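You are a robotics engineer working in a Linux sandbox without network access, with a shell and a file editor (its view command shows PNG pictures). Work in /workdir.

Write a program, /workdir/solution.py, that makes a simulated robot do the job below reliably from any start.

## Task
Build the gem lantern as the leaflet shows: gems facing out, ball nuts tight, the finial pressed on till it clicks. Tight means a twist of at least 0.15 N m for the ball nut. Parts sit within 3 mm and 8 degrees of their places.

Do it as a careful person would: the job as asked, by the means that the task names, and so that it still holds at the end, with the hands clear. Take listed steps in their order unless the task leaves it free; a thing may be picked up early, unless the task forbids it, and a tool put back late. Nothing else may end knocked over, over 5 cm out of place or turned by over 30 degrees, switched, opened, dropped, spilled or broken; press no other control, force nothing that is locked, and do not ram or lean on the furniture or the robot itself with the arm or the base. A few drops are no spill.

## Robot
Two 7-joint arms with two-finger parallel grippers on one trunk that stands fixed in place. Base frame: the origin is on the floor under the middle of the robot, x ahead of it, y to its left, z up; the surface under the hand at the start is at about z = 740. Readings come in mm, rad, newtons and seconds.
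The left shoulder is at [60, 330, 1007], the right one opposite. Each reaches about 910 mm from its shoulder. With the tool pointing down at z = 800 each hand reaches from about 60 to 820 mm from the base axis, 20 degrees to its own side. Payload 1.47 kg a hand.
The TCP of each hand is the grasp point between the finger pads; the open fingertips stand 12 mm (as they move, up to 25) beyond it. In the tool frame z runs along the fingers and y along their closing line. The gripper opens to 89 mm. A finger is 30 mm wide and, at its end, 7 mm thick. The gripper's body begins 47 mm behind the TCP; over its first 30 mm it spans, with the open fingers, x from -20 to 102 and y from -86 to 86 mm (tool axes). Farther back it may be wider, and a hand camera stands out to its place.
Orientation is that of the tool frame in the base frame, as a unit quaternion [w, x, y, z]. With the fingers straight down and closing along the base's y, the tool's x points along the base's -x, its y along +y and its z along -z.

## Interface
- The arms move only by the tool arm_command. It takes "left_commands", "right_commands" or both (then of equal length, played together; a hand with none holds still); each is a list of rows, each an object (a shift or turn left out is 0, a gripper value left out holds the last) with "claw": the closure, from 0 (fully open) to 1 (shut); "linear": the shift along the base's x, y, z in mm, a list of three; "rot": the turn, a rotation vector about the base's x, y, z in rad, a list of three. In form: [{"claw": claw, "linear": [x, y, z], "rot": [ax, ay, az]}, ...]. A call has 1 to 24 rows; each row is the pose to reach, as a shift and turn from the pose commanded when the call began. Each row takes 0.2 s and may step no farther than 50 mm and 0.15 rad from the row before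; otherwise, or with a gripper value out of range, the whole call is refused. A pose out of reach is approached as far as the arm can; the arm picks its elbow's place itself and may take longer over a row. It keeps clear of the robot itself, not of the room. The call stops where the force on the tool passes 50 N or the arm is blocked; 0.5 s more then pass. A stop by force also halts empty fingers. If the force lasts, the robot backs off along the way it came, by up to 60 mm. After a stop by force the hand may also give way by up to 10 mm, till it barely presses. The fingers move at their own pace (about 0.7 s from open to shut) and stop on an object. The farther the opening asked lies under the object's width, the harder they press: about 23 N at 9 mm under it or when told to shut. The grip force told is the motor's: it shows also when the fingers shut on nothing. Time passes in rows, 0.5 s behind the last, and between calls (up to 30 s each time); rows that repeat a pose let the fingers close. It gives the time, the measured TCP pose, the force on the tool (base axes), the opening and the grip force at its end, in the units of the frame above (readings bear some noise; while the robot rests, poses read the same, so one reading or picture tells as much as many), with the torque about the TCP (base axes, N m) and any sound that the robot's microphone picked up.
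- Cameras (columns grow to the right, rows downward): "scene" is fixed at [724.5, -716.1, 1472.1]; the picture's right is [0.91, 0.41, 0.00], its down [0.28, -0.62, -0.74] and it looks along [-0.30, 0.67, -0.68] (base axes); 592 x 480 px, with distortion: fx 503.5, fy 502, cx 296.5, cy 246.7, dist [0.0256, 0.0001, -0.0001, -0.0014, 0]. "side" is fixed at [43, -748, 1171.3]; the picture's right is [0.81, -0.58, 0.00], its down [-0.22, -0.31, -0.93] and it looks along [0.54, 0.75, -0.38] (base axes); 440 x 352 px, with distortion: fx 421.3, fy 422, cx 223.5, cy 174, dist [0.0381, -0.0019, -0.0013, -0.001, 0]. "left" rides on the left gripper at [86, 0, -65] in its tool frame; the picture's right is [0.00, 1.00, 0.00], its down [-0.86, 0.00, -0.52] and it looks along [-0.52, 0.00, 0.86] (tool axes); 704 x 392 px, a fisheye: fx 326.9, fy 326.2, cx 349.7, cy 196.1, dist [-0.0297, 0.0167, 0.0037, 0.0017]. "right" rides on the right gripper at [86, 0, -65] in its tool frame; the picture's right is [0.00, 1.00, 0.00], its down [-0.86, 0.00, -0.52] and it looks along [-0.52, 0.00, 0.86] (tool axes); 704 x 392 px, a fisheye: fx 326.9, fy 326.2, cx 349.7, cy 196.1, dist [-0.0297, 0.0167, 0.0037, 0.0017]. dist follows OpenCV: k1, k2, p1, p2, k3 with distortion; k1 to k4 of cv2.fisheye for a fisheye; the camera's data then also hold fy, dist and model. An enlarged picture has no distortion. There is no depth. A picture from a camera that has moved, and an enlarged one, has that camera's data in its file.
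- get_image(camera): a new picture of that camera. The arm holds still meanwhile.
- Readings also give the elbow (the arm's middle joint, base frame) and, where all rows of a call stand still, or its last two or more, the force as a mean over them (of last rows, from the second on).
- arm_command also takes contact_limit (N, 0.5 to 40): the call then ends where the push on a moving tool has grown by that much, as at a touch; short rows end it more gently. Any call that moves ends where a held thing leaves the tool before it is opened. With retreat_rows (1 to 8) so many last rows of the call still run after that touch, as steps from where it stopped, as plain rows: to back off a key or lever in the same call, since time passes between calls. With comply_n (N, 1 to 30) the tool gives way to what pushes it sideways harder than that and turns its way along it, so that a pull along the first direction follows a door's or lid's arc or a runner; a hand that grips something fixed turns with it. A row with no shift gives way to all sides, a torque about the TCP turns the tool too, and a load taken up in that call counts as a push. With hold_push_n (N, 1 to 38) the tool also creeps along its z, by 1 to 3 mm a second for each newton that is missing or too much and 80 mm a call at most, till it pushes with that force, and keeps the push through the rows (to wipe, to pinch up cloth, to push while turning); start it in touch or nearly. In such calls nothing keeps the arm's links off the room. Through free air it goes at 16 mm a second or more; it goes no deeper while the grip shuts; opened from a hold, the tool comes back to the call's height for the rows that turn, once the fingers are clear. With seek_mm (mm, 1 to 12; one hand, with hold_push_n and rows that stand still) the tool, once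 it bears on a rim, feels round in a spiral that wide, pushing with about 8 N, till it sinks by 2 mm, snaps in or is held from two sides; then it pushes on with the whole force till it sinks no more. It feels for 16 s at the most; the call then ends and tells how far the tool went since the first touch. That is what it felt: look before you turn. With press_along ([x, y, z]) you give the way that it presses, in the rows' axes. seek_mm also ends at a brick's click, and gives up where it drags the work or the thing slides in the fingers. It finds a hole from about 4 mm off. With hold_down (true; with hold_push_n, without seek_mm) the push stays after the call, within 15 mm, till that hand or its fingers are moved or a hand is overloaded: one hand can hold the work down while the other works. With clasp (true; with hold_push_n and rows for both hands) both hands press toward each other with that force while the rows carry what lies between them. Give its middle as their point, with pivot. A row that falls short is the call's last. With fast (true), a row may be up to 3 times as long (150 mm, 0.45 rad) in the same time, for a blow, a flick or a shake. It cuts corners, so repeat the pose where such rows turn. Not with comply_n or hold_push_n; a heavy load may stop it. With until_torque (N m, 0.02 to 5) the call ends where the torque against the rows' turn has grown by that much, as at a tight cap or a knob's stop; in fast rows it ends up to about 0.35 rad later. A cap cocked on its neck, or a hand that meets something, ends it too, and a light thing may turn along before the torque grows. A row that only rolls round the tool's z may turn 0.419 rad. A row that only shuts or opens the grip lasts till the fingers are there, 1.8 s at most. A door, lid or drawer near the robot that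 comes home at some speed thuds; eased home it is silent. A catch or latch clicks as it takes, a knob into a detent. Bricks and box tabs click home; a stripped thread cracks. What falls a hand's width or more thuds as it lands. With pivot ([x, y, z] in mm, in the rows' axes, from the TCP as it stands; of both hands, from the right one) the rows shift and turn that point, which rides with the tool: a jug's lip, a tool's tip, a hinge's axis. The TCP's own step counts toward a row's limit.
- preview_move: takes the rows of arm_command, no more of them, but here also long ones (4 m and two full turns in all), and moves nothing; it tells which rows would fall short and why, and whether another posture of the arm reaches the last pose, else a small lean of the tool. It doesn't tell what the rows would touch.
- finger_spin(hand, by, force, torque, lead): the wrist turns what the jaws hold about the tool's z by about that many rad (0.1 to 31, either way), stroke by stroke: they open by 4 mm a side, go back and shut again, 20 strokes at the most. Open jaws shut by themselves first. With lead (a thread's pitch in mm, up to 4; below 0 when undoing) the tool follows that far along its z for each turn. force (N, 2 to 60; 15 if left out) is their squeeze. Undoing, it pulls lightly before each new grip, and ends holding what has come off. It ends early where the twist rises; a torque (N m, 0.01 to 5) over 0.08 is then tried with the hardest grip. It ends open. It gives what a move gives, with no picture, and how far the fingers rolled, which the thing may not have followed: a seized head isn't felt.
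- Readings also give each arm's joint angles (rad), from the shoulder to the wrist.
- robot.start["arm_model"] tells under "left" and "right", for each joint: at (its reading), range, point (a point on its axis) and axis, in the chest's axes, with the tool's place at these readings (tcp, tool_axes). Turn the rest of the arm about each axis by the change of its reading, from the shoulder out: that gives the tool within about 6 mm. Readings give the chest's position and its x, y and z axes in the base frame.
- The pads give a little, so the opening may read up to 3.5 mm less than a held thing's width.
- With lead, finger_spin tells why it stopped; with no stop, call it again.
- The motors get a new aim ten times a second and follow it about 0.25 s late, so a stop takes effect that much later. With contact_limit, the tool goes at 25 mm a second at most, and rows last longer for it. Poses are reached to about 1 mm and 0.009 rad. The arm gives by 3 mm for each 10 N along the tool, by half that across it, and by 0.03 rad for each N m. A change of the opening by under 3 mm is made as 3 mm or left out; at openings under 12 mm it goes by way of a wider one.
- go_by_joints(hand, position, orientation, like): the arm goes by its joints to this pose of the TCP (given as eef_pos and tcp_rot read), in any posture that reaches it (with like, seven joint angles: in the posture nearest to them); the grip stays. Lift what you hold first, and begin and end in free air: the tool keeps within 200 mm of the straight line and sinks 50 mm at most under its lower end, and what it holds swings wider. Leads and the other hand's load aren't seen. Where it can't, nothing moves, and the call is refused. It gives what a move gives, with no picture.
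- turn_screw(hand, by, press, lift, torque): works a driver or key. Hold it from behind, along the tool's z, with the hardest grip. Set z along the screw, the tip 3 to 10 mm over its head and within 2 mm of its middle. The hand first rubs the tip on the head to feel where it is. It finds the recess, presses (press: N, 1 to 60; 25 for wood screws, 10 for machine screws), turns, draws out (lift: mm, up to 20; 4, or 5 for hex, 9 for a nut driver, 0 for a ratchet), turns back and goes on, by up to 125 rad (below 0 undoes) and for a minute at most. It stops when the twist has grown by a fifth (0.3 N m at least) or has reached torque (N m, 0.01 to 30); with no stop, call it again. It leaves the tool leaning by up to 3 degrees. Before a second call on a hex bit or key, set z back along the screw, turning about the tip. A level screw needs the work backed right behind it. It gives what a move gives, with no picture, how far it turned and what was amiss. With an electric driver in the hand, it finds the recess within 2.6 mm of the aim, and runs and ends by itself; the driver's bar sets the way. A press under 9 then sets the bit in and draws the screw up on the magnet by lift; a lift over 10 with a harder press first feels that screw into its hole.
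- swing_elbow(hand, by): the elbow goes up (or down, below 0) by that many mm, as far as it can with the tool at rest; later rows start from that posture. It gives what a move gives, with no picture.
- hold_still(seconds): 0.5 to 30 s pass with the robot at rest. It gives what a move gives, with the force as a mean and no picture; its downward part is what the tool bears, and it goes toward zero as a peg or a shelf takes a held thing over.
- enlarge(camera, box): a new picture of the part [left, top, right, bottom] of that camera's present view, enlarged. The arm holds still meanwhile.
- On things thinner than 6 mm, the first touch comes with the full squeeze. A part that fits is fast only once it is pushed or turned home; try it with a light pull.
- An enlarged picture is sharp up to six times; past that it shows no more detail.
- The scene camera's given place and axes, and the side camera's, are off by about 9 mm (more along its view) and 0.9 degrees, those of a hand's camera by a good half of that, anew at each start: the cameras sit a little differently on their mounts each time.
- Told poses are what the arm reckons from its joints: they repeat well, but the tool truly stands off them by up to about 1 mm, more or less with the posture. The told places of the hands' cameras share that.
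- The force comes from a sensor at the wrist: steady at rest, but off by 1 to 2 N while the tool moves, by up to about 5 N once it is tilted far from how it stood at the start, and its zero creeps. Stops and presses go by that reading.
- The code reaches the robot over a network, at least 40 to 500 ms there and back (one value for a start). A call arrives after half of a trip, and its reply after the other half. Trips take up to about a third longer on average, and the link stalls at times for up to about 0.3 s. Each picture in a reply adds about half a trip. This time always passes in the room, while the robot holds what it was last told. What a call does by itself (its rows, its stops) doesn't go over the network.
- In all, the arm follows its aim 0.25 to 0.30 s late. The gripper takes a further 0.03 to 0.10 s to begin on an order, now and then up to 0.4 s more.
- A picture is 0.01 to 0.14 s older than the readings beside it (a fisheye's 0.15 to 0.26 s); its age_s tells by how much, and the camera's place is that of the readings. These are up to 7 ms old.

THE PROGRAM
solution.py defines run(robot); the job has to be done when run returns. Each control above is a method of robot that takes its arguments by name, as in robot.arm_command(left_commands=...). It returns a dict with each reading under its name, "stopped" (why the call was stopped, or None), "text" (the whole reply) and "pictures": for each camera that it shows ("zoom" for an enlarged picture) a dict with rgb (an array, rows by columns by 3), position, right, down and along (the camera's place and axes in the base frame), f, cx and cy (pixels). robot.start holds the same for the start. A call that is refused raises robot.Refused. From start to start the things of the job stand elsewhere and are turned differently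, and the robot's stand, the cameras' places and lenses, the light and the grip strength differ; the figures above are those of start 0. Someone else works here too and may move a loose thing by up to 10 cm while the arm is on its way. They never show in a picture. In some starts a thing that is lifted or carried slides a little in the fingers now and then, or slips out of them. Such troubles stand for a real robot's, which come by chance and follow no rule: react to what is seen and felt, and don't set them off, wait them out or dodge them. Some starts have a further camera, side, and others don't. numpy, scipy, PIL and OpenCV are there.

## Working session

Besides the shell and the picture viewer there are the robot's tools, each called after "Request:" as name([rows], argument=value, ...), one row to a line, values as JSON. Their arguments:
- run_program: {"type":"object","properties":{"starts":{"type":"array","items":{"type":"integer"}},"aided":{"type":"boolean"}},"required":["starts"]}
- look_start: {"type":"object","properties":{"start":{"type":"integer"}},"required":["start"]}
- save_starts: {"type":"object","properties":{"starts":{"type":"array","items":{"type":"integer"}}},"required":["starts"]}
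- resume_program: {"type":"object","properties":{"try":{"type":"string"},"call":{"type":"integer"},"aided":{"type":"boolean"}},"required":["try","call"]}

Start 0 reads:
t: 0.0
left_eef_pos: [492.6, 205.7, 985.7]
left_tcp_rot: [0.0, -0.001, 1.0, 0.0]
left_ft_force: [0.0, 0.0, 0.0]
left_torque: [0.0, 0.0, 0.0]
left_gripper_width: 88.8
left_grasp_force: 0.0
left_joint angles: [1.74, -0.386, -1.307, 2.054, -0.398, 1.218, -2.545]
left_elbow: [126.1, 418.0, 1284.0]
right_eef_pos: [436.2, -155.2, 1071.8]
right_tcp_rot: [0.001, 0.001, 1.0, 0.0]
right_ft_force: [0.0, 0.0, 0.0]
right_torque: [0.0, 0.0, 0.0]
right_gripper_width: 88.8
right_grasp_force: 0.0
right_joint angles: [1.497, -0.379, -0.88, 1.962, -0.293, 1.433, -2.447]
right_elbow: [95.1, -410.0, 1291.9]
chest position: [-0.0, 0.1, 1006.9]
chest axes: [[1.0, -0.0002, 0.0], [0.0002, 1.0, 0.0], [0.0, 0.0, 1.0]]
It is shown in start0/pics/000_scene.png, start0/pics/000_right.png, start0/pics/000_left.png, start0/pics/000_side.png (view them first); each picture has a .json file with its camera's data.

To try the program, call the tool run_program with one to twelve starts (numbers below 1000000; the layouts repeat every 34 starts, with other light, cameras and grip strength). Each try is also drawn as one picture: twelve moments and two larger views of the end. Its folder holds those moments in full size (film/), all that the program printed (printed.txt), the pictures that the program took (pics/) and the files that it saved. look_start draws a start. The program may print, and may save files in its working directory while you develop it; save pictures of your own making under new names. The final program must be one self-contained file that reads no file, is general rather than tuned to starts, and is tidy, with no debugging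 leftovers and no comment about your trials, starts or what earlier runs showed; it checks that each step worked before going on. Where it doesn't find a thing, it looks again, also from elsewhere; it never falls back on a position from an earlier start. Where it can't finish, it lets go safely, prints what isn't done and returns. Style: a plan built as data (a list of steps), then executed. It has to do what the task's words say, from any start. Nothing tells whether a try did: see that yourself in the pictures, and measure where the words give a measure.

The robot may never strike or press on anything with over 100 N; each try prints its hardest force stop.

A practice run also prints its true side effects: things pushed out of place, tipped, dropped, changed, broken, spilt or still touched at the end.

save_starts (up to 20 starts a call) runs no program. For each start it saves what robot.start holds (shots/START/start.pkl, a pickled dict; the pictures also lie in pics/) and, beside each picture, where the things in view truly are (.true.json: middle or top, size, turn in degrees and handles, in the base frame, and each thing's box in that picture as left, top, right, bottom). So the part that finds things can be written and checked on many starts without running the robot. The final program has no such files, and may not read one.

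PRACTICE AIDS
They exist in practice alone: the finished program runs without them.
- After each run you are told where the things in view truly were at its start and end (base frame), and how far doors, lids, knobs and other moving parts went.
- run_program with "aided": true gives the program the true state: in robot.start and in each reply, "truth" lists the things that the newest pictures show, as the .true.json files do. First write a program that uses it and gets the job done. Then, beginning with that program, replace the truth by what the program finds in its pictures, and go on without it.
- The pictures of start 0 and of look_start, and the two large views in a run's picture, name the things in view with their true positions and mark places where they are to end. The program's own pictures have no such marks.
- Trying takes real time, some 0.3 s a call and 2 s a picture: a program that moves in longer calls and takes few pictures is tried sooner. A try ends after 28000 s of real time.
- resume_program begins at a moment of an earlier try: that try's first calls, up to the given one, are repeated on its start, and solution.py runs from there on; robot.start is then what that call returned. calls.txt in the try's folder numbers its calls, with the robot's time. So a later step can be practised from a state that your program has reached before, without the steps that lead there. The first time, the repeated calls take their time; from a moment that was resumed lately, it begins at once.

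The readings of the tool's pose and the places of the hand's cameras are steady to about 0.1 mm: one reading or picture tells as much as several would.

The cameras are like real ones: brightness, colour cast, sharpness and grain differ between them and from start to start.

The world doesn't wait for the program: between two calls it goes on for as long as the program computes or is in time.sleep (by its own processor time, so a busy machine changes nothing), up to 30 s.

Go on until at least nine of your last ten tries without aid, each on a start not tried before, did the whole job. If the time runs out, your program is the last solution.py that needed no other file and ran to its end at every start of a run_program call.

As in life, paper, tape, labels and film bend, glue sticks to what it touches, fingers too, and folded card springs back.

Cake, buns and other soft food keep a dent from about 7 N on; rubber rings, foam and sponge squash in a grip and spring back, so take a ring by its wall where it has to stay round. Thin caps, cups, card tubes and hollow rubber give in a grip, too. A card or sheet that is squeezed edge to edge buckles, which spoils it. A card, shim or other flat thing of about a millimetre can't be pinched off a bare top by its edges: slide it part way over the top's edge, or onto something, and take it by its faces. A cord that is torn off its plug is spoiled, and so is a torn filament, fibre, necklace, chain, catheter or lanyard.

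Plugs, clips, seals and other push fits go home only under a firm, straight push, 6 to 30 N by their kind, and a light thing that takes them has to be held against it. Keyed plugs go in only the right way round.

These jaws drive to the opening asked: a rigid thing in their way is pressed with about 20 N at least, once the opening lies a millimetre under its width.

```bash
cd /workdir; ls -laR . | head -60; for f in start0/pics/*.json; do echo $f; cat $f; echo; done; nproc; free -g; python3 -c "import cv2, scipy, numpy; print(cv2.__version__, scipy.__version__, numpy.__version__)"; python3 --version
```

```text
.:
total 16
drwxr-xr-x  4 agent agent 4096 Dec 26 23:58 .
drwxr-xr-x 22 root  root  4096 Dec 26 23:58 ..
drwxr-xr-x  2 agent agent 4096 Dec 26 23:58 pics
drwxr-xr-x  3 agent agent 4096 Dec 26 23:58 start0

./pics:
total 8
drwxr-xr-x 2 agent agent 4096 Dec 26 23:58 .
drwxr-xr-x 4 agent agent 4096 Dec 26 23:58 ..

./start0:
total 12
drwxr-xr-x 3 agent agent 4096 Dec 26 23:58 .
drwxr-xr-x 4 agent agent 4096 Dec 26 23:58 ..
drwxr-xr-x 2 agent agent 4096 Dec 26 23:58 pics

./start0/pics:
total 1476
drwxr-xr-x 2 agent agent   4096 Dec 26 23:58 .
drwxr-xr-x 3 agent agent   4096 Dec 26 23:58 ..
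-rw-r--r-- 1 agent agent    269 Jan  1  1970 000_left.json
-rw-r--r-- 1 agent agent 380881 Jan  1  1970 000_left.png
-rw-r--r-- 1 agent agent    272 Jan  1  1970 000_right.json
-rw-r--r-- 1 agent agent 374548 Jan  1  1970 000_right.png
-rw-r--r-- 1 agent agent    273 Jan  1  1970 000_scene.json
-rw-r--r-- 1 agent agent 459915 Jan  1  1970 000_scene.png
-rw-r--r-- 1 agent agent    274 Jan  1  1970 000_side.json
-rw-r--r-- 1 agent agent 265585 Jan  1  1970 000_side.png
start0/pics/000_left.json
{"position": [406.2, 206.2, 1050.1], "right": [-0.0016, 1.0, -0.0007], "down": [0.8564, 0.0017, 0.5164], "along": [0.5164, 0.0002, -0.8564], "f": 326.9, "cx": 349.7, "cy": 196.1, "fy": 326.2, "dist": [-0.0297, 0.0167, 0.0037, 0.0017], "model": "fisheye", "age_s": 0.19}
start0/pics/000_right.json
{"position": [349.9, -154.8, 1136.4], "right": [0.0006, 1.0, -0.0002], "down": [0.8552, -0.0005, 0.5183], "along": [0.5183, -0.0005, -0.8552], "f": 326.9, "cx": 349.7, "cy": 196.1, "fy": 326.2, "dist": [-0.0297, 0.0167, 0.0037, 0.0017], "model": "fisheye", "age_s": 0.215}
start0/pics/000_scene.json
{"position": [724.5, -716.1, 1472.1], "right": [0.9124, 0.4093, 0.0], "down": [0.2769, -0.6173, -0.7364], "along": [-0.3014, 0.6719, -0.6766], "f": 503.5, "cx": 296.5, "cy": 246.7, "fy": 502.0, "dist": [0.0256, 0.0001, -0.0001, -0.0014, 0], "model": "radial", "age_s": 0.1}
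start0/pics/000_side.json
{"position": [43.0, -748.0, 1171.3], "right": [0.8118, -0.5839, 0.0], "down": [-0.2208, -0.307, -0.9257], "along": [0.5406, 0.7515, -0.3782], "f": 421.3, "cx": 223.5, "cy": 174.0, "fy": 422.0, "dist": [0.0381, -0.0019, -0.0013, -0.001, 0], "model": "radial", "age_s": 0.092}
2
               total        used        free      shared  buff/cache   available
Mem:               3           0           3           0           0           3
Swap:              0           0           0
4.12.0 1.16.1 2.3.5
Python 3.13.15
```

View /workdir/start0/pics/000_scene.png

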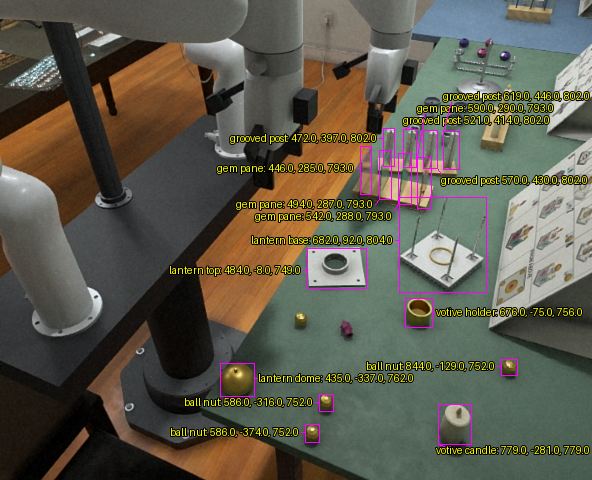

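View /workdir/start0/pics/000_right.png

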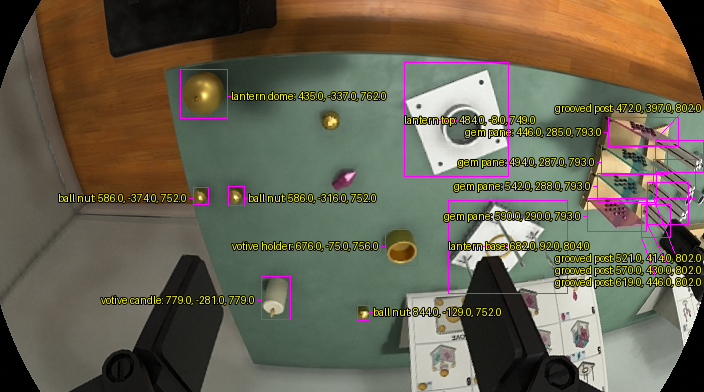

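View /workdir/start0/pics/000_left.png

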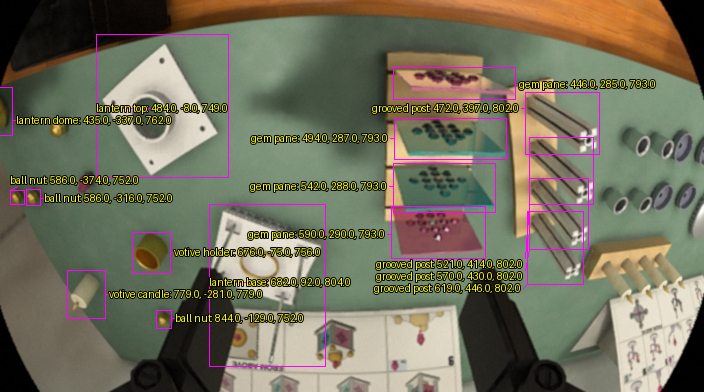

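View /workdir/start0/pics/000_side.png

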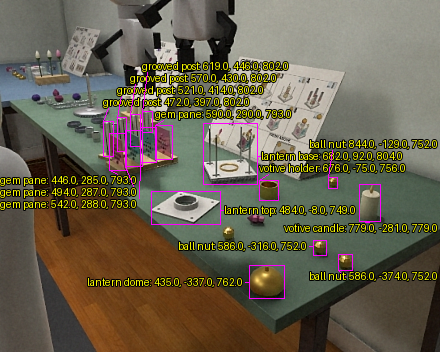

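Request:
save_starts(starts=[0,1,2,3,4,5,6,7,8,9,10,11,12,13,14,15,16,17,18,19])

```text
shots/0: start.pkl, pics/000_scene.true.json, pics/000_right.true.json, pics/000_left.true.json, pics/000_side.true.json
shots/1: start.pkl, pics/000_scene.true.json, pics/000_right.true.json, pics/000_left.true.json, pics/000_side.true.json
shots/2: start.pkl, pics/000_scene.true.json, pics/000_right.true.json, pics/000_left.true.json, pics/000_side.true.json
shots/3: start.pkl, pics/000_scene.true.json, pics/000_right.true.json, pics/000_left.true.json, pics/000_side.true.json
shots/4: start.pkl, pics/000_scene.true.json, pics/000_right.true.json, pics/000_left.true.json, pics/000_side.true.json
shots/5: start.pkl, pics/000_scene.true.json, pics/000_right.true.json, pics/000_left.true.json, pics/000_side.true.json
shots/6: start.pkl, pics/000_scene.true.json, pics/000_right.true.json, pics/000_left.true.json, pics/000_side.true.json
shots/7: start.pkl, pics/000_scene.true.json, pics/000_right.true.json, pics/000_left.true.json, pics/000_side.true.json
shots/8: start.pkl, pics/000_scene.true.json, pics/000_right.true.json, pics/000_left.true.json, pics/000_side.true.json
shots/9: start.pkl, pics/000_scene.true.json, pics/000_right.true.json, pics/000_left.true.json, pics/000_side.true.json
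shots/10: start.pkl, pics/000_scene.true.json, pics/000_right.true.json, pics/000_left.true.json, pics/000_side.true.json
shots/11: start.pkl, pics/000_scene.true.json, pics/000_right.true.json, pics/000_left.true.json, pics/000_side.true.json
shots/12: start.pkl, pics/000_scene.true.json, pics/000_right.true.json, pics/000_left.true.json, pics/000_side.true.json
shots/13: start.pkl, pics/000_scene.true.json, pics/000_right.true.json, pics/000_left.true.json, pics/000_side.true.json
shots/14: start.pkl, pics/000_scene.true.json, pics/000_right.true.json, pics/000_left.true.json, pics/000_side.true.json
shots/15: start.pkl, pics/000_scene.true.json, pics/000_right.true.json, pics/000_left.true.json, pics/000_side.true.json
shots/16: start.pkl, pics/000_scene.true.json, pics/000_right.true.json, pics/000_left.true.json, pics/000_side.true.json
shots/17: start.pkl, pics/000_scene.true.json, pics/000_right.true.json, pics/000_left.true.json, pics/000_side.true.json
shots/18: start.pkl, pics/000_scene.true.json, pics/000_right.true.json, pics/000_left.true.json, pics/000_side.true.json
shots/19: start.pkl, pics/000_scene.true.json, pics/000_right.true.json, pics/000_left.true.json, pics/000_side.true.json
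```

```bash
cd /workdir; ls shots/0 shots/0/pics; python3 - <<'E'
import json,pickle
for c in ['scene','right','left','side']:
    d=json.load(open(f'shots/0/pics/000_{c}.true.json'))
    print(c, type(d))
    for t in (d if isinstance(d,list) else d.get('things',d)): print('  ',t)
s=pickle.load(open('shots/0/start.pkl','rb'))
for k,v in s.items():
    if k!='pictures': print(k,':',v)
for c,p in s['pictures'].items(): print(c,{k:(v if k!='rgb' else v.shape) for k,v in p.items()})
E
```

```text
shots/0:
pics
start.pkl

shots/0/pics:
000_left.json
000_left.png
000_left.true.json
000_right.json
000_right.png
000_right.true.json
000_scene.json
000_scene.png
000_scene.true.json
000_side.json
000_side.png
000_side.true.json
scene <class 'dict'>
   {'name': 'lantern base', 'centre': [682.0, 92.0, 804.0], 'size': [122.0, 122.0, 128.0], 'yaw': -114.0, 'tilt': 0, 'foot_top_z': [740.0, 868.0], 'box': [399, 197, 486, 292]}
   {'name': 'grooved post', 'centre': [472.0, 397.0, 802.0], 'size': [18.0, 18.0, 100.0], 'yaw': -72.0, 'tilt': 0, 'foot_top_z': [752.0, 852.0], 'box': [383, 128, 394, 166]}
   {'name': 'gem pane', 'centre': [446.0, 285.0, 793.0], 'size': [77.0, 6.0, 95.0], 'yaw': -88.0, 'tilt': 2, 'foot_top_z': [746.0, 841.0], 'box': [360, 146, 371, 194]}
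   {'name': 'grooved post', 'centre': [521.0, 414.0, 802.0], 'size': [18.0, 18.0, 100.0], 'yaw': -72.0, 'tilt': 0, 'foot_top_z': [752.0, 852.0], 'box': [403, 129, 416, 167]}
   {'name': 'gem pane', 'centre': [494.0, 287.0, 793.0], 'size': [77.0, 6.0, 95.0], 'yaw': -88.0, 'tilt': 2, 'foot_top_z': [746.0, 841.0], 'box': [379, 150, 391, 199]}
   {'name': 'grooved post', 'centre': [570.0, 430.0, 802.0], 'size': [18.0, 18.0, 100.0], 'yaw': -72.0, 'tilt': 0, 'foot_top_z': [752.0, 852.0], 'box': [423, 130, 437, 168]}
   {'name': 'gem pane', 'centre': [590.0, 290.0, 793.0], 'size': [77.0, 6.0, 95.0], 'yaw': -88.0, 'tilt': 2, 'foot_top_z': [746.0, 841.0], 'box': [417, 157, 431, 208]}
   {'name': 'grooved post', 'centre': [619.0, 446.0, 802.0], 'size': [18.0, 18.0, 100.0], 'yaw': -72.0, 'tilt': 0, 'foot_top_z': [752.0, 852.0], 'box': [443, 131, 459, 169]}
   {'name': 'gem pane', 'centre': [542.0, 288.0, 793.0], 'size': [77.0, 6.0, 95.0], 'yaw': -88.0, 'tilt': 2, 'foot_top_z': [746.0, 841.0], 'box': [398, 153, 411, 204]}
   {'name': 'votive holder', 'centre': [676.0, -75.0, 756.0], 'size': [44.0, 44.0, 32.0], 'yaw': 73.0, 'tilt': 0, 'foot_top_z': [740.0, 772.0], 'box': [405, 298, 432, 327]}
   {'name': 'votive candle', 'centre': [779.0, -281.0, 779.0], 'size': [36.0, 36.0, 77.0], 'yaw': 120.0, 'tilt': 0, 'foot_top_z': [740.0, 817.0], 'box': [438, 404, 471, 444]}
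   {'name': 'lantern top', 'centre': [484.0, -8.0, 749.0], 'size': [114.0, 114.0, 19.0], 'yaw': -155.0, 'tilt': 0, 'foot_top_z': [740.0, 759.0], 'box': [307, 248, 366, 288]}
   {'name': 'lantern dome', 'centre': [435.0, -337.0, 762.0], 'size': [56.0, 53.0, 44.0], 'yaw': -138.0, 'tilt': 0, 'foot_top_z': [740.0, 784.0], 'box': [220, 363, 254, 396]}
   {'name': 'ball nut', 'centre': [586.0, -316.0, 752.0], 'size': [23.0, 23.0, 25.0], 'yaw': -24.0, 'tilt': 0, 'foot_top_z': [740.0, 765.0], 'box': [319, 394, 333, 411]}
   {'name': 'ball nut', 'centre': [586.0, -374.0, 752.0], 'size': [23.0, 23.0, 25.0], 'yaw': -92.0, 'tilt': 0, 'foot_top_z': [740.0, 765.0], 'box': [305, 424, 319, 442]}
   {'name': 'ball nut', 'centre': [844.0, -129.0, 752.0], 'size': [23.0, 23.0, 25.0], 'yaw': 117.0, 'tilt': 0, 'foot_top_z': [740.0, 765.0], 'box': [501, 359, 517, 375]}
right <class 'dict'>
   {'name': 'lantern base', 'centre': [682.0, 92.0, 804.0], 'size': [122.0, 122.0, 128.0], 'yaw': -114.0, 'tilt': 0, 'foot_top_z': [740.0, 868.0], 'box': [448, 200, 567, 293]}
   {'name': 'grooved post', 'centre': [472.0, 397.0, 802.0], 'size': [18.0, 18.0, 100.0], 'yaw': -72.0, 'tilt': 0, 'foot_top_z': [752.0, 852.0], 'box': [655, 140, 703, 172]}
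   {'name': 'gem pane', 'centre': [446.0, 285.0, 793.0], 'size': [77.0, 6.0, 95.0], 'yaw': -88.0, 'tilt': 2, 'foot_top_z': [746.0, 841.0], 'box': [608, 117, 678, 146]}
   {'name': 'grooved post', 'centre': [521.0, 414.0, 802.0], 'size': [18.0, 18.0, 100.0], 'yaw': -72.0, 'tilt': 0, 'foot_top_z': [752.0, 852.0], 'box': [653, 159, 695, 198]}
   {'name': 'gem pane', 'centre': [494.0, 287.0, 793.0], 'size': [77.0, 6.0, 95.0], 'yaw': -88.0, 'tilt': 2, 'foot_top_z': [746.0, 841.0], 'box': [601, 145, 667, 174]}
   {'name': 'grooved post', 'centre': [570.0, 430.0, 802.0], 'size': [18.0, 18.0, 100.0], 'yaw': -72.0, 'tilt': 0, 'foot_top_z': [752.0, 852.0], 'box': [647, 182, 688, 224]}
   {'name': 'gem pane', 'centre': [590.0, 290.0, 793.0], 'size': [77.0, 6.0, 95.0], 'yaw': -88.0, 'tilt': 2, 'foot_top_z': [746.0, 841.0], 'box': [587, 198, 646, 231]}
   {'name': 'grooved post', 'centre': [619.0, 446.0, 802.0], 'size': [18.0, 18.0, 100.0], 'yaw': -72.0, 'tilt': 0, 'foot_top_z': [752.0, 852.0], 'box': [641, 204, 670, 237]}
   {'name': 'gem pane', 'centre': [542.0, 288.0, 793.0], 'size': [77.0, 6.0, 95.0], 'yaw': -88.0, 'tilt': 2, 'foot_top_z': [746.0, 841.0], 'box': [597, 173, 656, 202]}
   {'name': 'votive holder', 'centre': [676.0, -75.0, 756.0], 'size': [44.0, 44.0, 32.0], 'yaw': 73.0, 'tilt': 0, 'foot_top_z': [740.0, 772.0], 'box': [385, 229, 417, 265]}
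   {'name': 'votive candle', 'centre': [779.0, -281.0, 779.0], 'size': [36.0, 36.0, 77.0], 'yaw': 120.0, 'tilt': 0, 'foot_top_z': [740.0, 817.0], 'box': [261, 276, 290, 319]}
   {'name': 'lantern top', 'centre': [484.0, -8.0, 749.0], 'size': [114.0, 114.0, 19.0], 'yaw': -155.0, 'tilt': 0, 'foot_top_z': [740.0, 759.0], 'box': [404, 62, 508, 176]}
   {'name': 'lantern dome', 'centre': [435.0, -337.0, 762.0], 'size': [56.0, 53.0, 44.0], 'yaw': -138.0, 'tilt': 0, 'foot_top_z': [740.0, 784.0], 'box': [180, 69, 227, 118]}
   {'name': 'ball nut', 'centre': [586.0, -316.0, 752.0], 'size': [23.0, 23.0, 25.0], 'yaw': -24.0, 'tilt': 0, 'foot_top_z': [740.0, 765.0], 'box': [228, 186, 244, 205]}
   {'name': 'ball nut', 'centre': [586.0, -374.0, 752.0], 'size': [23.0, 23.0, 25.0], 'yaw': -92.0, 'tilt': 0, 'foot_top_z': [740.0, 765.0], 'box': [193, 187, 208, 204]}
   {'name': 'ball nut', 'centre': [844.0, -129.0, 752.0], 'size': [23.0, 23.0, 25.0], 'yaw': 117.0, 'tilt': 0, 'foot_top_z': [740.0, 765.0], 'box': [357, 305, 369, 320]}
left <class 'dict'>
   {'name': 'lantern base', 'centre': [682.0, 92.0, 804.0], 'size': [122.0, 122.0, 128.0], 'yaw': -114.0, 'tilt': 0, 'foot_top_z': [740.0, 868.0], 'box': [209, 204, 325, 366]}
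   {'name': 'grooved post', 'centre': [472.0, 397.0, 802.0], 'size': [18.0, 18.0, 100.0], 'yaw': -72.0, 'tilt': 0, 'foot_top_z': [752.0, 852.0], 'box': [525, 92, 599, 154]}
   {'name': 'gem pane', 'centre': [446.0, 285.0, 793.0], 'size': [77.0, 6.0, 95.0], 'yaw': -88.0, 'tilt': 2, 'foot_top_z': [746.0, 841.0], 'box': [393, 67, 515, 99]}
   {'name': 'grooved post', 'centre': [521.0, 414.0, 802.0], 'size': [18.0, 18.0, 100.0], 'yaw': -72.0, 'tilt': 0, 'foot_top_z': [752.0, 852.0], 'box': [529, 137, 593, 204]}
   {'name': 'gem pane', 'centre': [494.0, 287.0, 793.0], 'size': [77.0, 6.0, 95.0], 'yaw': -88.0, 'tilt': 2, 'foot_top_z': [746.0, 841.0], 'box': [394, 118, 506, 159]}
   {'name': 'grooved post', 'centre': [570.0, 430.0, 802.0], 'size': [18.0, 18.0, 100.0], 'yaw': -72.0, 'tilt': 0, 'foot_top_z': [752.0, 852.0], 'box': [529, 178, 588, 249]}
   {'name': 'gem pane', 'centre': [590.0, 290.0, 793.0], 'size': [77.0, 6.0, 95.0], 'yaw': -88.0, 'tilt': 2, 'foot_top_z': [746.0, 841.0], 'box': [391, 206, 485, 258]}
   {'name': 'grooved post', 'centre': [619.0, 446.0, 802.0], 'size': [18.0, 18.0, 100.0], 'yaw': -72.0, 'tilt': 0, 'foot_top_z': [752.0, 852.0], 'box': [527, 211, 583, 284]}
   {'name': 'gem pane', 'centre': [542.0, 288.0, 793.0], 'size': [77.0, 6.0, 95.0], 'yaw': -88.0, 'tilt': 2, 'foot_top_z': [746.0, 841.0], 'box': [393, 163, 495, 212]}
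   {'name': 'votive holder', 'centre': [676.0, -75.0, 756.0], 'size': [44.0, 44.0, 32.0], 'yaw': 73.0, 'tilt': 0, 'foot_top_z': [740.0, 772.0], 'box': [132, 232, 170, 273]}
   {'name': 'votive candle', 'centre': [779.0, -281.0, 779.0], 'size': [36.0, 36.0, 77.0], 'yaw': 120.0, 'tilt': 0, 'foot_top_z': [740.0, 817.0], 'box': [67, 270, 105, 318]}
   {'name': 'lantern top', 'centre': [484.0, -8.0, 749.0], 'size': [114.0, 114.0, 19.0], 'yaw': -155.0, 'tilt': 0, 'foot_top_z': [740.0, 759.0], 'box': [96, 34, 228, 177]}
   {'name': 'lantern dome', 'centre': [435.0, -337.0, 762.0], 'size': [56.0, 53.0, 44.0], 'yaw': -138.0, 'tilt': 0, 'foot_top_z': [740.0, 784.0], 'box': [-19, 87, 12, 135]}
   {'name': 'ball nut', 'centre': [586.0, -316.0, 752.0], 'size': [23.0, 23.0, 25.0], 'yaw': -24.0, 'tilt': 0, 'foot_top_z': [740.0, 765.0], 'box': [26, 189, 40, 205]}
   {'name': 'ball nut', 'centre': [586.0, -374.0, 752.0], 'size': [23.0, 23.0, 25.0], 'yaw': -92.0, 'tilt': 0, 'foot_top_z': [740.0, 765.0], 'box': [10, 190, 24, 204]}
   {'name': 'ball nut', 'centre': [844.0, -129.0, 752.0], 'size': [23.0, 23.0, 25.0], 'yaw': 117.0, 'tilt': 0, 'foot_top_z': [740.0, 765.0], 'box': [156, 310, 171, 328]}
side <class 'dict'>
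   {'name': 'lantern base', 'centre': [682.0, 92.0, 804.0], 'size': [122.0, 122.0, 128.0], 'yaw': -114.0, 'tilt': 0, 'foot_top_z': [740.0, 868.0], 'box': [203, 123, 257, 184]}
   {'name': 'grooved post', 'centre': [472.0, 397.0, 802.0], 'size': [18.0, 18.0, 100.0], 'yaw': -72.0, 'tilt': 0, 'foot_top_z': [752.0, 852.0], 'box': [103, 121, 113, 156]}
   {'name': 'gem pane', 'centre': [446.0, 285.0, 793.0], 'size': [77.0, 6.0, 95.0], 'yaw': -88.0, 'tilt': 2, 'foot_top_z': [746.0, 841.0], 'box': [109, 133, 126, 170]}
   {'name': 'grooved post', 'centre': [521.0, 414.0, 802.0], 'size': [18.0, 18.0, 100.0], 'yaw': -72.0, 'tilt': 0, 'foot_top_z': [752.0, 852.0], 'box': [117, 117, 126, 151]}
   {'name': 'gem pane', 'centre': [494.0, 287.0, 793.0], 'size': [77.0, 6.0, 95.0], 'yaw': -88.0, 'tilt': 2, 'foot_top_z': [746.0, 841.0], 'box': [125, 130, 142, 166]}
   {'name': 'grooved post', 'centre': [570.0, 430.0, 802.0], 'size': [18.0, 18.0, 100.0], 'yaw': -72.0, 'tilt': 0, 'foot_top_z': [752.0, 852.0], 'box': [130, 114, 140, 146]}
   {'name': 'gem pane', 'centre': [590.0, 290.0, 793.0], 'size': [77.0, 6.0, 95.0], 'yaw': -88.0, 'tilt': 2, 'foot_top_z': [746.0, 841.0], 'box': [155, 125, 172, 159]}
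   {'name': 'grooved post', 'centre': [619.0, 446.0, 802.0], 'size': [18.0, 18.0, 100.0], 'yaw': -72.0, 'tilt': 0, 'foot_top_z': [752.0, 852.0], 'box': [142, 111, 152, 132]}
   {'name': 'gem pane', 'centre': [542.0, 288.0, 793.0], 'size': [77.0, 6.0, 95.0], 'yaw': -88.0, 'tilt': 2, 'foot_top_z': [746.0, 841.0], 'box': [140, 127, 156, 162]}
   {'name': 'votive holder', 'centre': [676.0, -75.0, 756.0], 'size': [44.0, 44.0, 32.0], 'yaw': 73.0, 'tilt': 0, 'foot_top_z': [740.0, 772.0], 'box': [259, 180, 278, 200]}
   {'name': 'votive candle', 'centre': [779.0, -281.0, 779.0], 'size': [36.0, 36.0, 77.0], 'yaw': 120.0, 'tilt': 0, 'foot_top_z': [740.0, 817.0], 'box': [359, 184, 380, 221]}
   {'name': 'lantern top', 'centre': [484.0, -8.0, 749.0], 'size': [114.0, 114.0, 19.0], 'yaw': -155.0, 'tilt': 0, 'foot_top_z': [740.0, 759.0], 'box': [151, 191, 220, 224]}
   {'name': 'lantern dome', 'centre': [435.0, -337.0, 762.0], 'size': [56.0, 53.0, 44.0], 'yaw': -138.0, 'tilt': 0, 'foot_top_z': [740.0, 784.0], 'box': [249, 265, 284, 298]}
   {'name': 'ball nut', 'centre': [586.0, -316.0, 752.0], 'size': [23.0, 23.0, 25.0], 'yaw': -24.0, 'tilt': 0, 'foot_top_z': [740.0, 765.0], 'box': [313, 240, 326, 255]}
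   {'name': 'ball nut', 'centre': [586.0, -374.0, 752.0], 'size': [23.0, 23.0, 25.0], 'yaw': -92.0, 'tilt': 0, 'foot_top_z': [740.0, 765.0], 'box': [338, 254, 352, 270]}
   {'name': 'ball nut', 'centre': [844.0, -129.0, 752.0], 'size': [23.0, 23.0, 25.0], 'yaw': 117.0, 'tilt': 0, 'foot_top_z': [740.0, 765.0], 'box': [328, 177, 337, 188]}
stopped : None
text : t: 0.0
left_eef_pos: [492.6, 205.7, 985.7]
left_tcp_rot: [0.0, -0.001, 1.0, 0.0]
left_ft_force: [0.0, 0.0, 0.0]
left_torque: [0.0, 0.0, 0.0]
left_gripper_width: 88.8
left_grasp_force: 0.0
left_joint angles: [1.74, -0.386, -1.307, 2.054, -0.398, 1.218, -2.545]
left_elbow: [126.1, 418.0, 1284.0]
right_eef_pos: [436.2, -155.2, 1071.8]
right_tcp_rot: [0.001, 0.001, 1.0, 0.0]
right_ft_force: [0.0, 0.0, 0.0]
right_torque: [0.0, 0.0, 0.0]
right_gripper_width: 88.8
right_grasp_force: 0.0
right_joint angles: [1.497, -0.379, -0.88, 1.962, -0.293, 1.433, -2.447]
right_elbow: [95.1, -410.0, 1291.9]
chest position: [-0.0, 0.1, 1006.9]
chest axes: [[1.0, -0.0002, 0.0], [0.0002, 1.0, 0.0], [0.0, 0.0, 1.0]]
t : 0.0
left_eef_pos : [492.6, 205.7, 985.7]
left_tcp_rot : [0.0, -0.001, 1.0, 0.0]
left_ft_force : [0.0, 0.0, 0.0]
left_torque : [0.0, 0.0, 0.0]
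left_gripper_width : 88.8
left_grasp_force : 0.0
left_joint angles : [1.74, -0.386, -1.307, 2.054, -0.398, 1.218, -2.545]
left_elbow : [126.1, 418.0, 1284.0]
right_eef_pos : [436.2, -155.2, 1071.8]
right_tcp_rot : [0.001, 0.001, 1.0, 0.0]
right_ft_force : [0.0, 0.0, 0.0]
right_torque : [0.0, 0.0, 0.0]
right_gripper_width : 88.8
right_grasp_force : 0.0
right_joint angles : [1.497, -0.379, -0.88, 1.962, -0.293, 1.433, -2.447]
right_elbow : [95.1, -410.0, 1291.9]
chest position : [-0.0, 0.1, 1006.9]
chest axes : [[1.0, -0.0002, 0.0], [0.0002, 1.0, 0.0], [0.0, 0.0, 1.0]]
arm_model : {'left': {'at': [1.73957, -0.38624, -1.30812, 2.05495, -0.39706, 1.21911, -2.54556], 'range': [[-3.05433, 3.05433], [-2.02458, 2.05949], [-3.05433, 3.05433], [-0.05236, 3.15905], [-3.05433, 3.05433], [-1.65806, 3.10669], [-3.05433, 3.05433]], 'point': [[60.0, 330.0, 0.0], [60.0, 330.0, 0.0], [78.5, 438.8, 271.4], [126.4, 417.8, 276.6], [429.9, 248.6, 225.6], [429.9, 248.6, 225.6], [492.8, 206.0, 128.6]], 'axis': [[0.0, 0.0, -1.0], [0.9858, -0.168, 0.0], [-0.0633, -0.3713, -0.9264], [0.4062, 0.8383, -0.3637], [-0.7773, 0.5263, 0.3447], [0.5604, 0.8282, -0.0007], [0.0005, 0.0005, 1.0]], 'slides': [False, False, False, False, False, False, False], 'tcp': [492.7, 205.9, -21.2], 'tool_axes': [[-1.0, -0.0012, 0.0005], [-0.0012, 1.0, -0.0005], [-0.0005, -0.0005, -1.0]]}, 'right': {'at': [1.49732, -0.37909, -0.88, 1.9614, -0.29287, 1.43361, -2.44643], 'range': [[-3.05433, 3.05433], [-2.02458, 2.05949], [-3.05433, 3.05433], [-0.05236, 3.15905], [-3.05433, 3.05433], [-1.65806, 3.10669], [-3.05433, 3.05433]], 'point': [[60.0, -330.0, 0.0], [60.0, -330.0, 0.0], [52.0, -438.1, 272.2], [94.7, -410.1, 284.6], [377.5, -203.7, 311.6], [377.5, -203.7, 311.6], [436.0, -155.0, 214.7]], 'axis': [[0.0, 0.0, 1.0], [-0.9973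, 0.0735, 0.0], [-0.0272, -0.369, 0.929], [-0.5828, 0.7609, 0.2852], [0.7614, 0.634, -0.1358], [-0.64, 0.7684, -0.0009], [0.0014, 0.0, -1.0]], 'slides': [False, False, False, False, False, False, False], 'tcp': [436.2, -155.0, 64.9], 'tool_axes': [[-1.0, 0.0007, -0.0014], [0.0007, 1.0, 0.0], [0.0014, 0.0, -1.0]]}}
scene {'position': array([ 724.5, -716.1, 1472.1]), 'right': array([0.9124, 0.4093, 0.    ]), 'down': array([ 0.2769, -0.6173, -0.7364]), 'along': array([-0.3014,  0.6719, -0.6766]), 'f': 503.5, 'cx': 296.5, 'cy': 246.7, 'fy': 502.0, 'dist': array([ 0.0256,  0.0001, -0.0001, -0.0014,  0.    ]), 'model': 'radial', 'age_s': 0.1, 'rgb': (480, 592, 3)}
right {'position': array([ 349.9, -154.8, 1136.4]), 'right': array([ 6.e-04,  1.e+00, -2.e-04]), 'down': array([ 8.552e-01, -5.000e-04,  5.183e-01]), 'along': array([ 5.183e-01, -5.000e-04, -8.552e-01]), 'f': 326.9, 'cx': 349.7, 'cy': 196.1, 'fy': 326.2, 'dist': array([-0.0297,  0.0167,  0.0037,  0.0017]), 'model': 'fisheye', 'age_s': 0.215, 'rgb': (392, 704, 3)}
left {'position': array([ 406.2,  206.2, 1050.1]), 'right': array([-1.6e-03,  1.0e+00, -7.0e-04]), 'down': array([0.8564, 0.0017, 0.5164]), 'along': array([ 5.164e-01,  2.000e-04, -8.564e-01]), 'f': 326.9, 'cx': 349.7, 'cy': 196.1, 'fy': 326.2, 'dist': array([-0.0297,  0.0167,  0.0037,  0.0017]), 'model': 'fisheye', 'age_s': 0.19, 'rgb': (392, 704, 3)}
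side {'position': array([  43. , -748. , 1171.3]), 'right': array([ 0.8118, -0.5839,  0.    ]), 'down': array([-0.2208, -0.307 , -0.9257]), 'along': array([ 0.5406,  0.7515, -0.3782]), 'f': 421.3, 'cx': 223.5, 'cy': 174.0, 'fy': 422.0, 'dist': array([ 0.0381, -0.0019, -0.0013, -0.001 ,  0.    ]), 'model': 'radial', 'age_s': 0.092, 'rgb': (352, 440, 3)}
```

Request:
save_starts(starts=[20,21,22,23,24,25,26,27,28,29,30,31,32,33])

```text
shots/20: start.pkl, pics/000_scene.true.json, pics/000_right.true.json, pics/000_left.true.json, pics/000_side.true.json
shots/21: start.pkl, pics/000_scene.true.json, pics/000_right.true.json, pics/000_left.true.json, pics/000_side.true.json
shots/22: start.pkl, pics/000_scene.true.json, pics/000_right.true.json, pics/000_left.true.json, pics/000_side.true.json
shots/23: start.pkl, pics/000_scene.true.json, pics/000_right.true.json, pics/000_left.true.json, pics/000_side.true.json
shots/24: start.pkl, pics/000_scene.true.json, pics/000_right.true.json, pics/000_left.true.json, pics/000_side.true.json
shots/25: start.pkl, pics/000_scene.true.json, pics/000_right.true.json, pics/000_left.true.json, pics/000_side.true.json
shots/26: start.pkl, pics/000_scene.true.json, pics/000_right.true.json, pics/000_left.true.json, pics/000_side.true.json
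shots/27: start.pkl, pics/000_scene.true.json, pics/000_right.true.json, pics/000_left.true.json, pics/000_side.true.json
shots/28: start.pkl, pics/000_scene.true.json, pics/000_right.true.json, pics/000_left.true.json, pics/000_side.true.json
shots/29: start.pkl, pics/000_scene.true.json, pics/000_right.true.json, pics/000_left.true.json, pics/000_side.true.json
shots/30: start.pkl, pics/000_scene.true.json, pics/000_right.true.json, pics/000_left.true.json, pics/000_side.true.json
shots/31: start.pkl, pics/000_scene.true.json, pics/000_right.true.json, pics/000_left.true.json, pics/000_side.true.json
shots/32: start.pkl, pics/000_scene.true.json, pics/000_right.true.json, pics/000_left.true.json, pics/000_side.true.json
shots/33: start.pkl, pics/000_scene.true.json, pics/000_right.true.json, pics/000_left.true.json, pics/000_side.true.json
```

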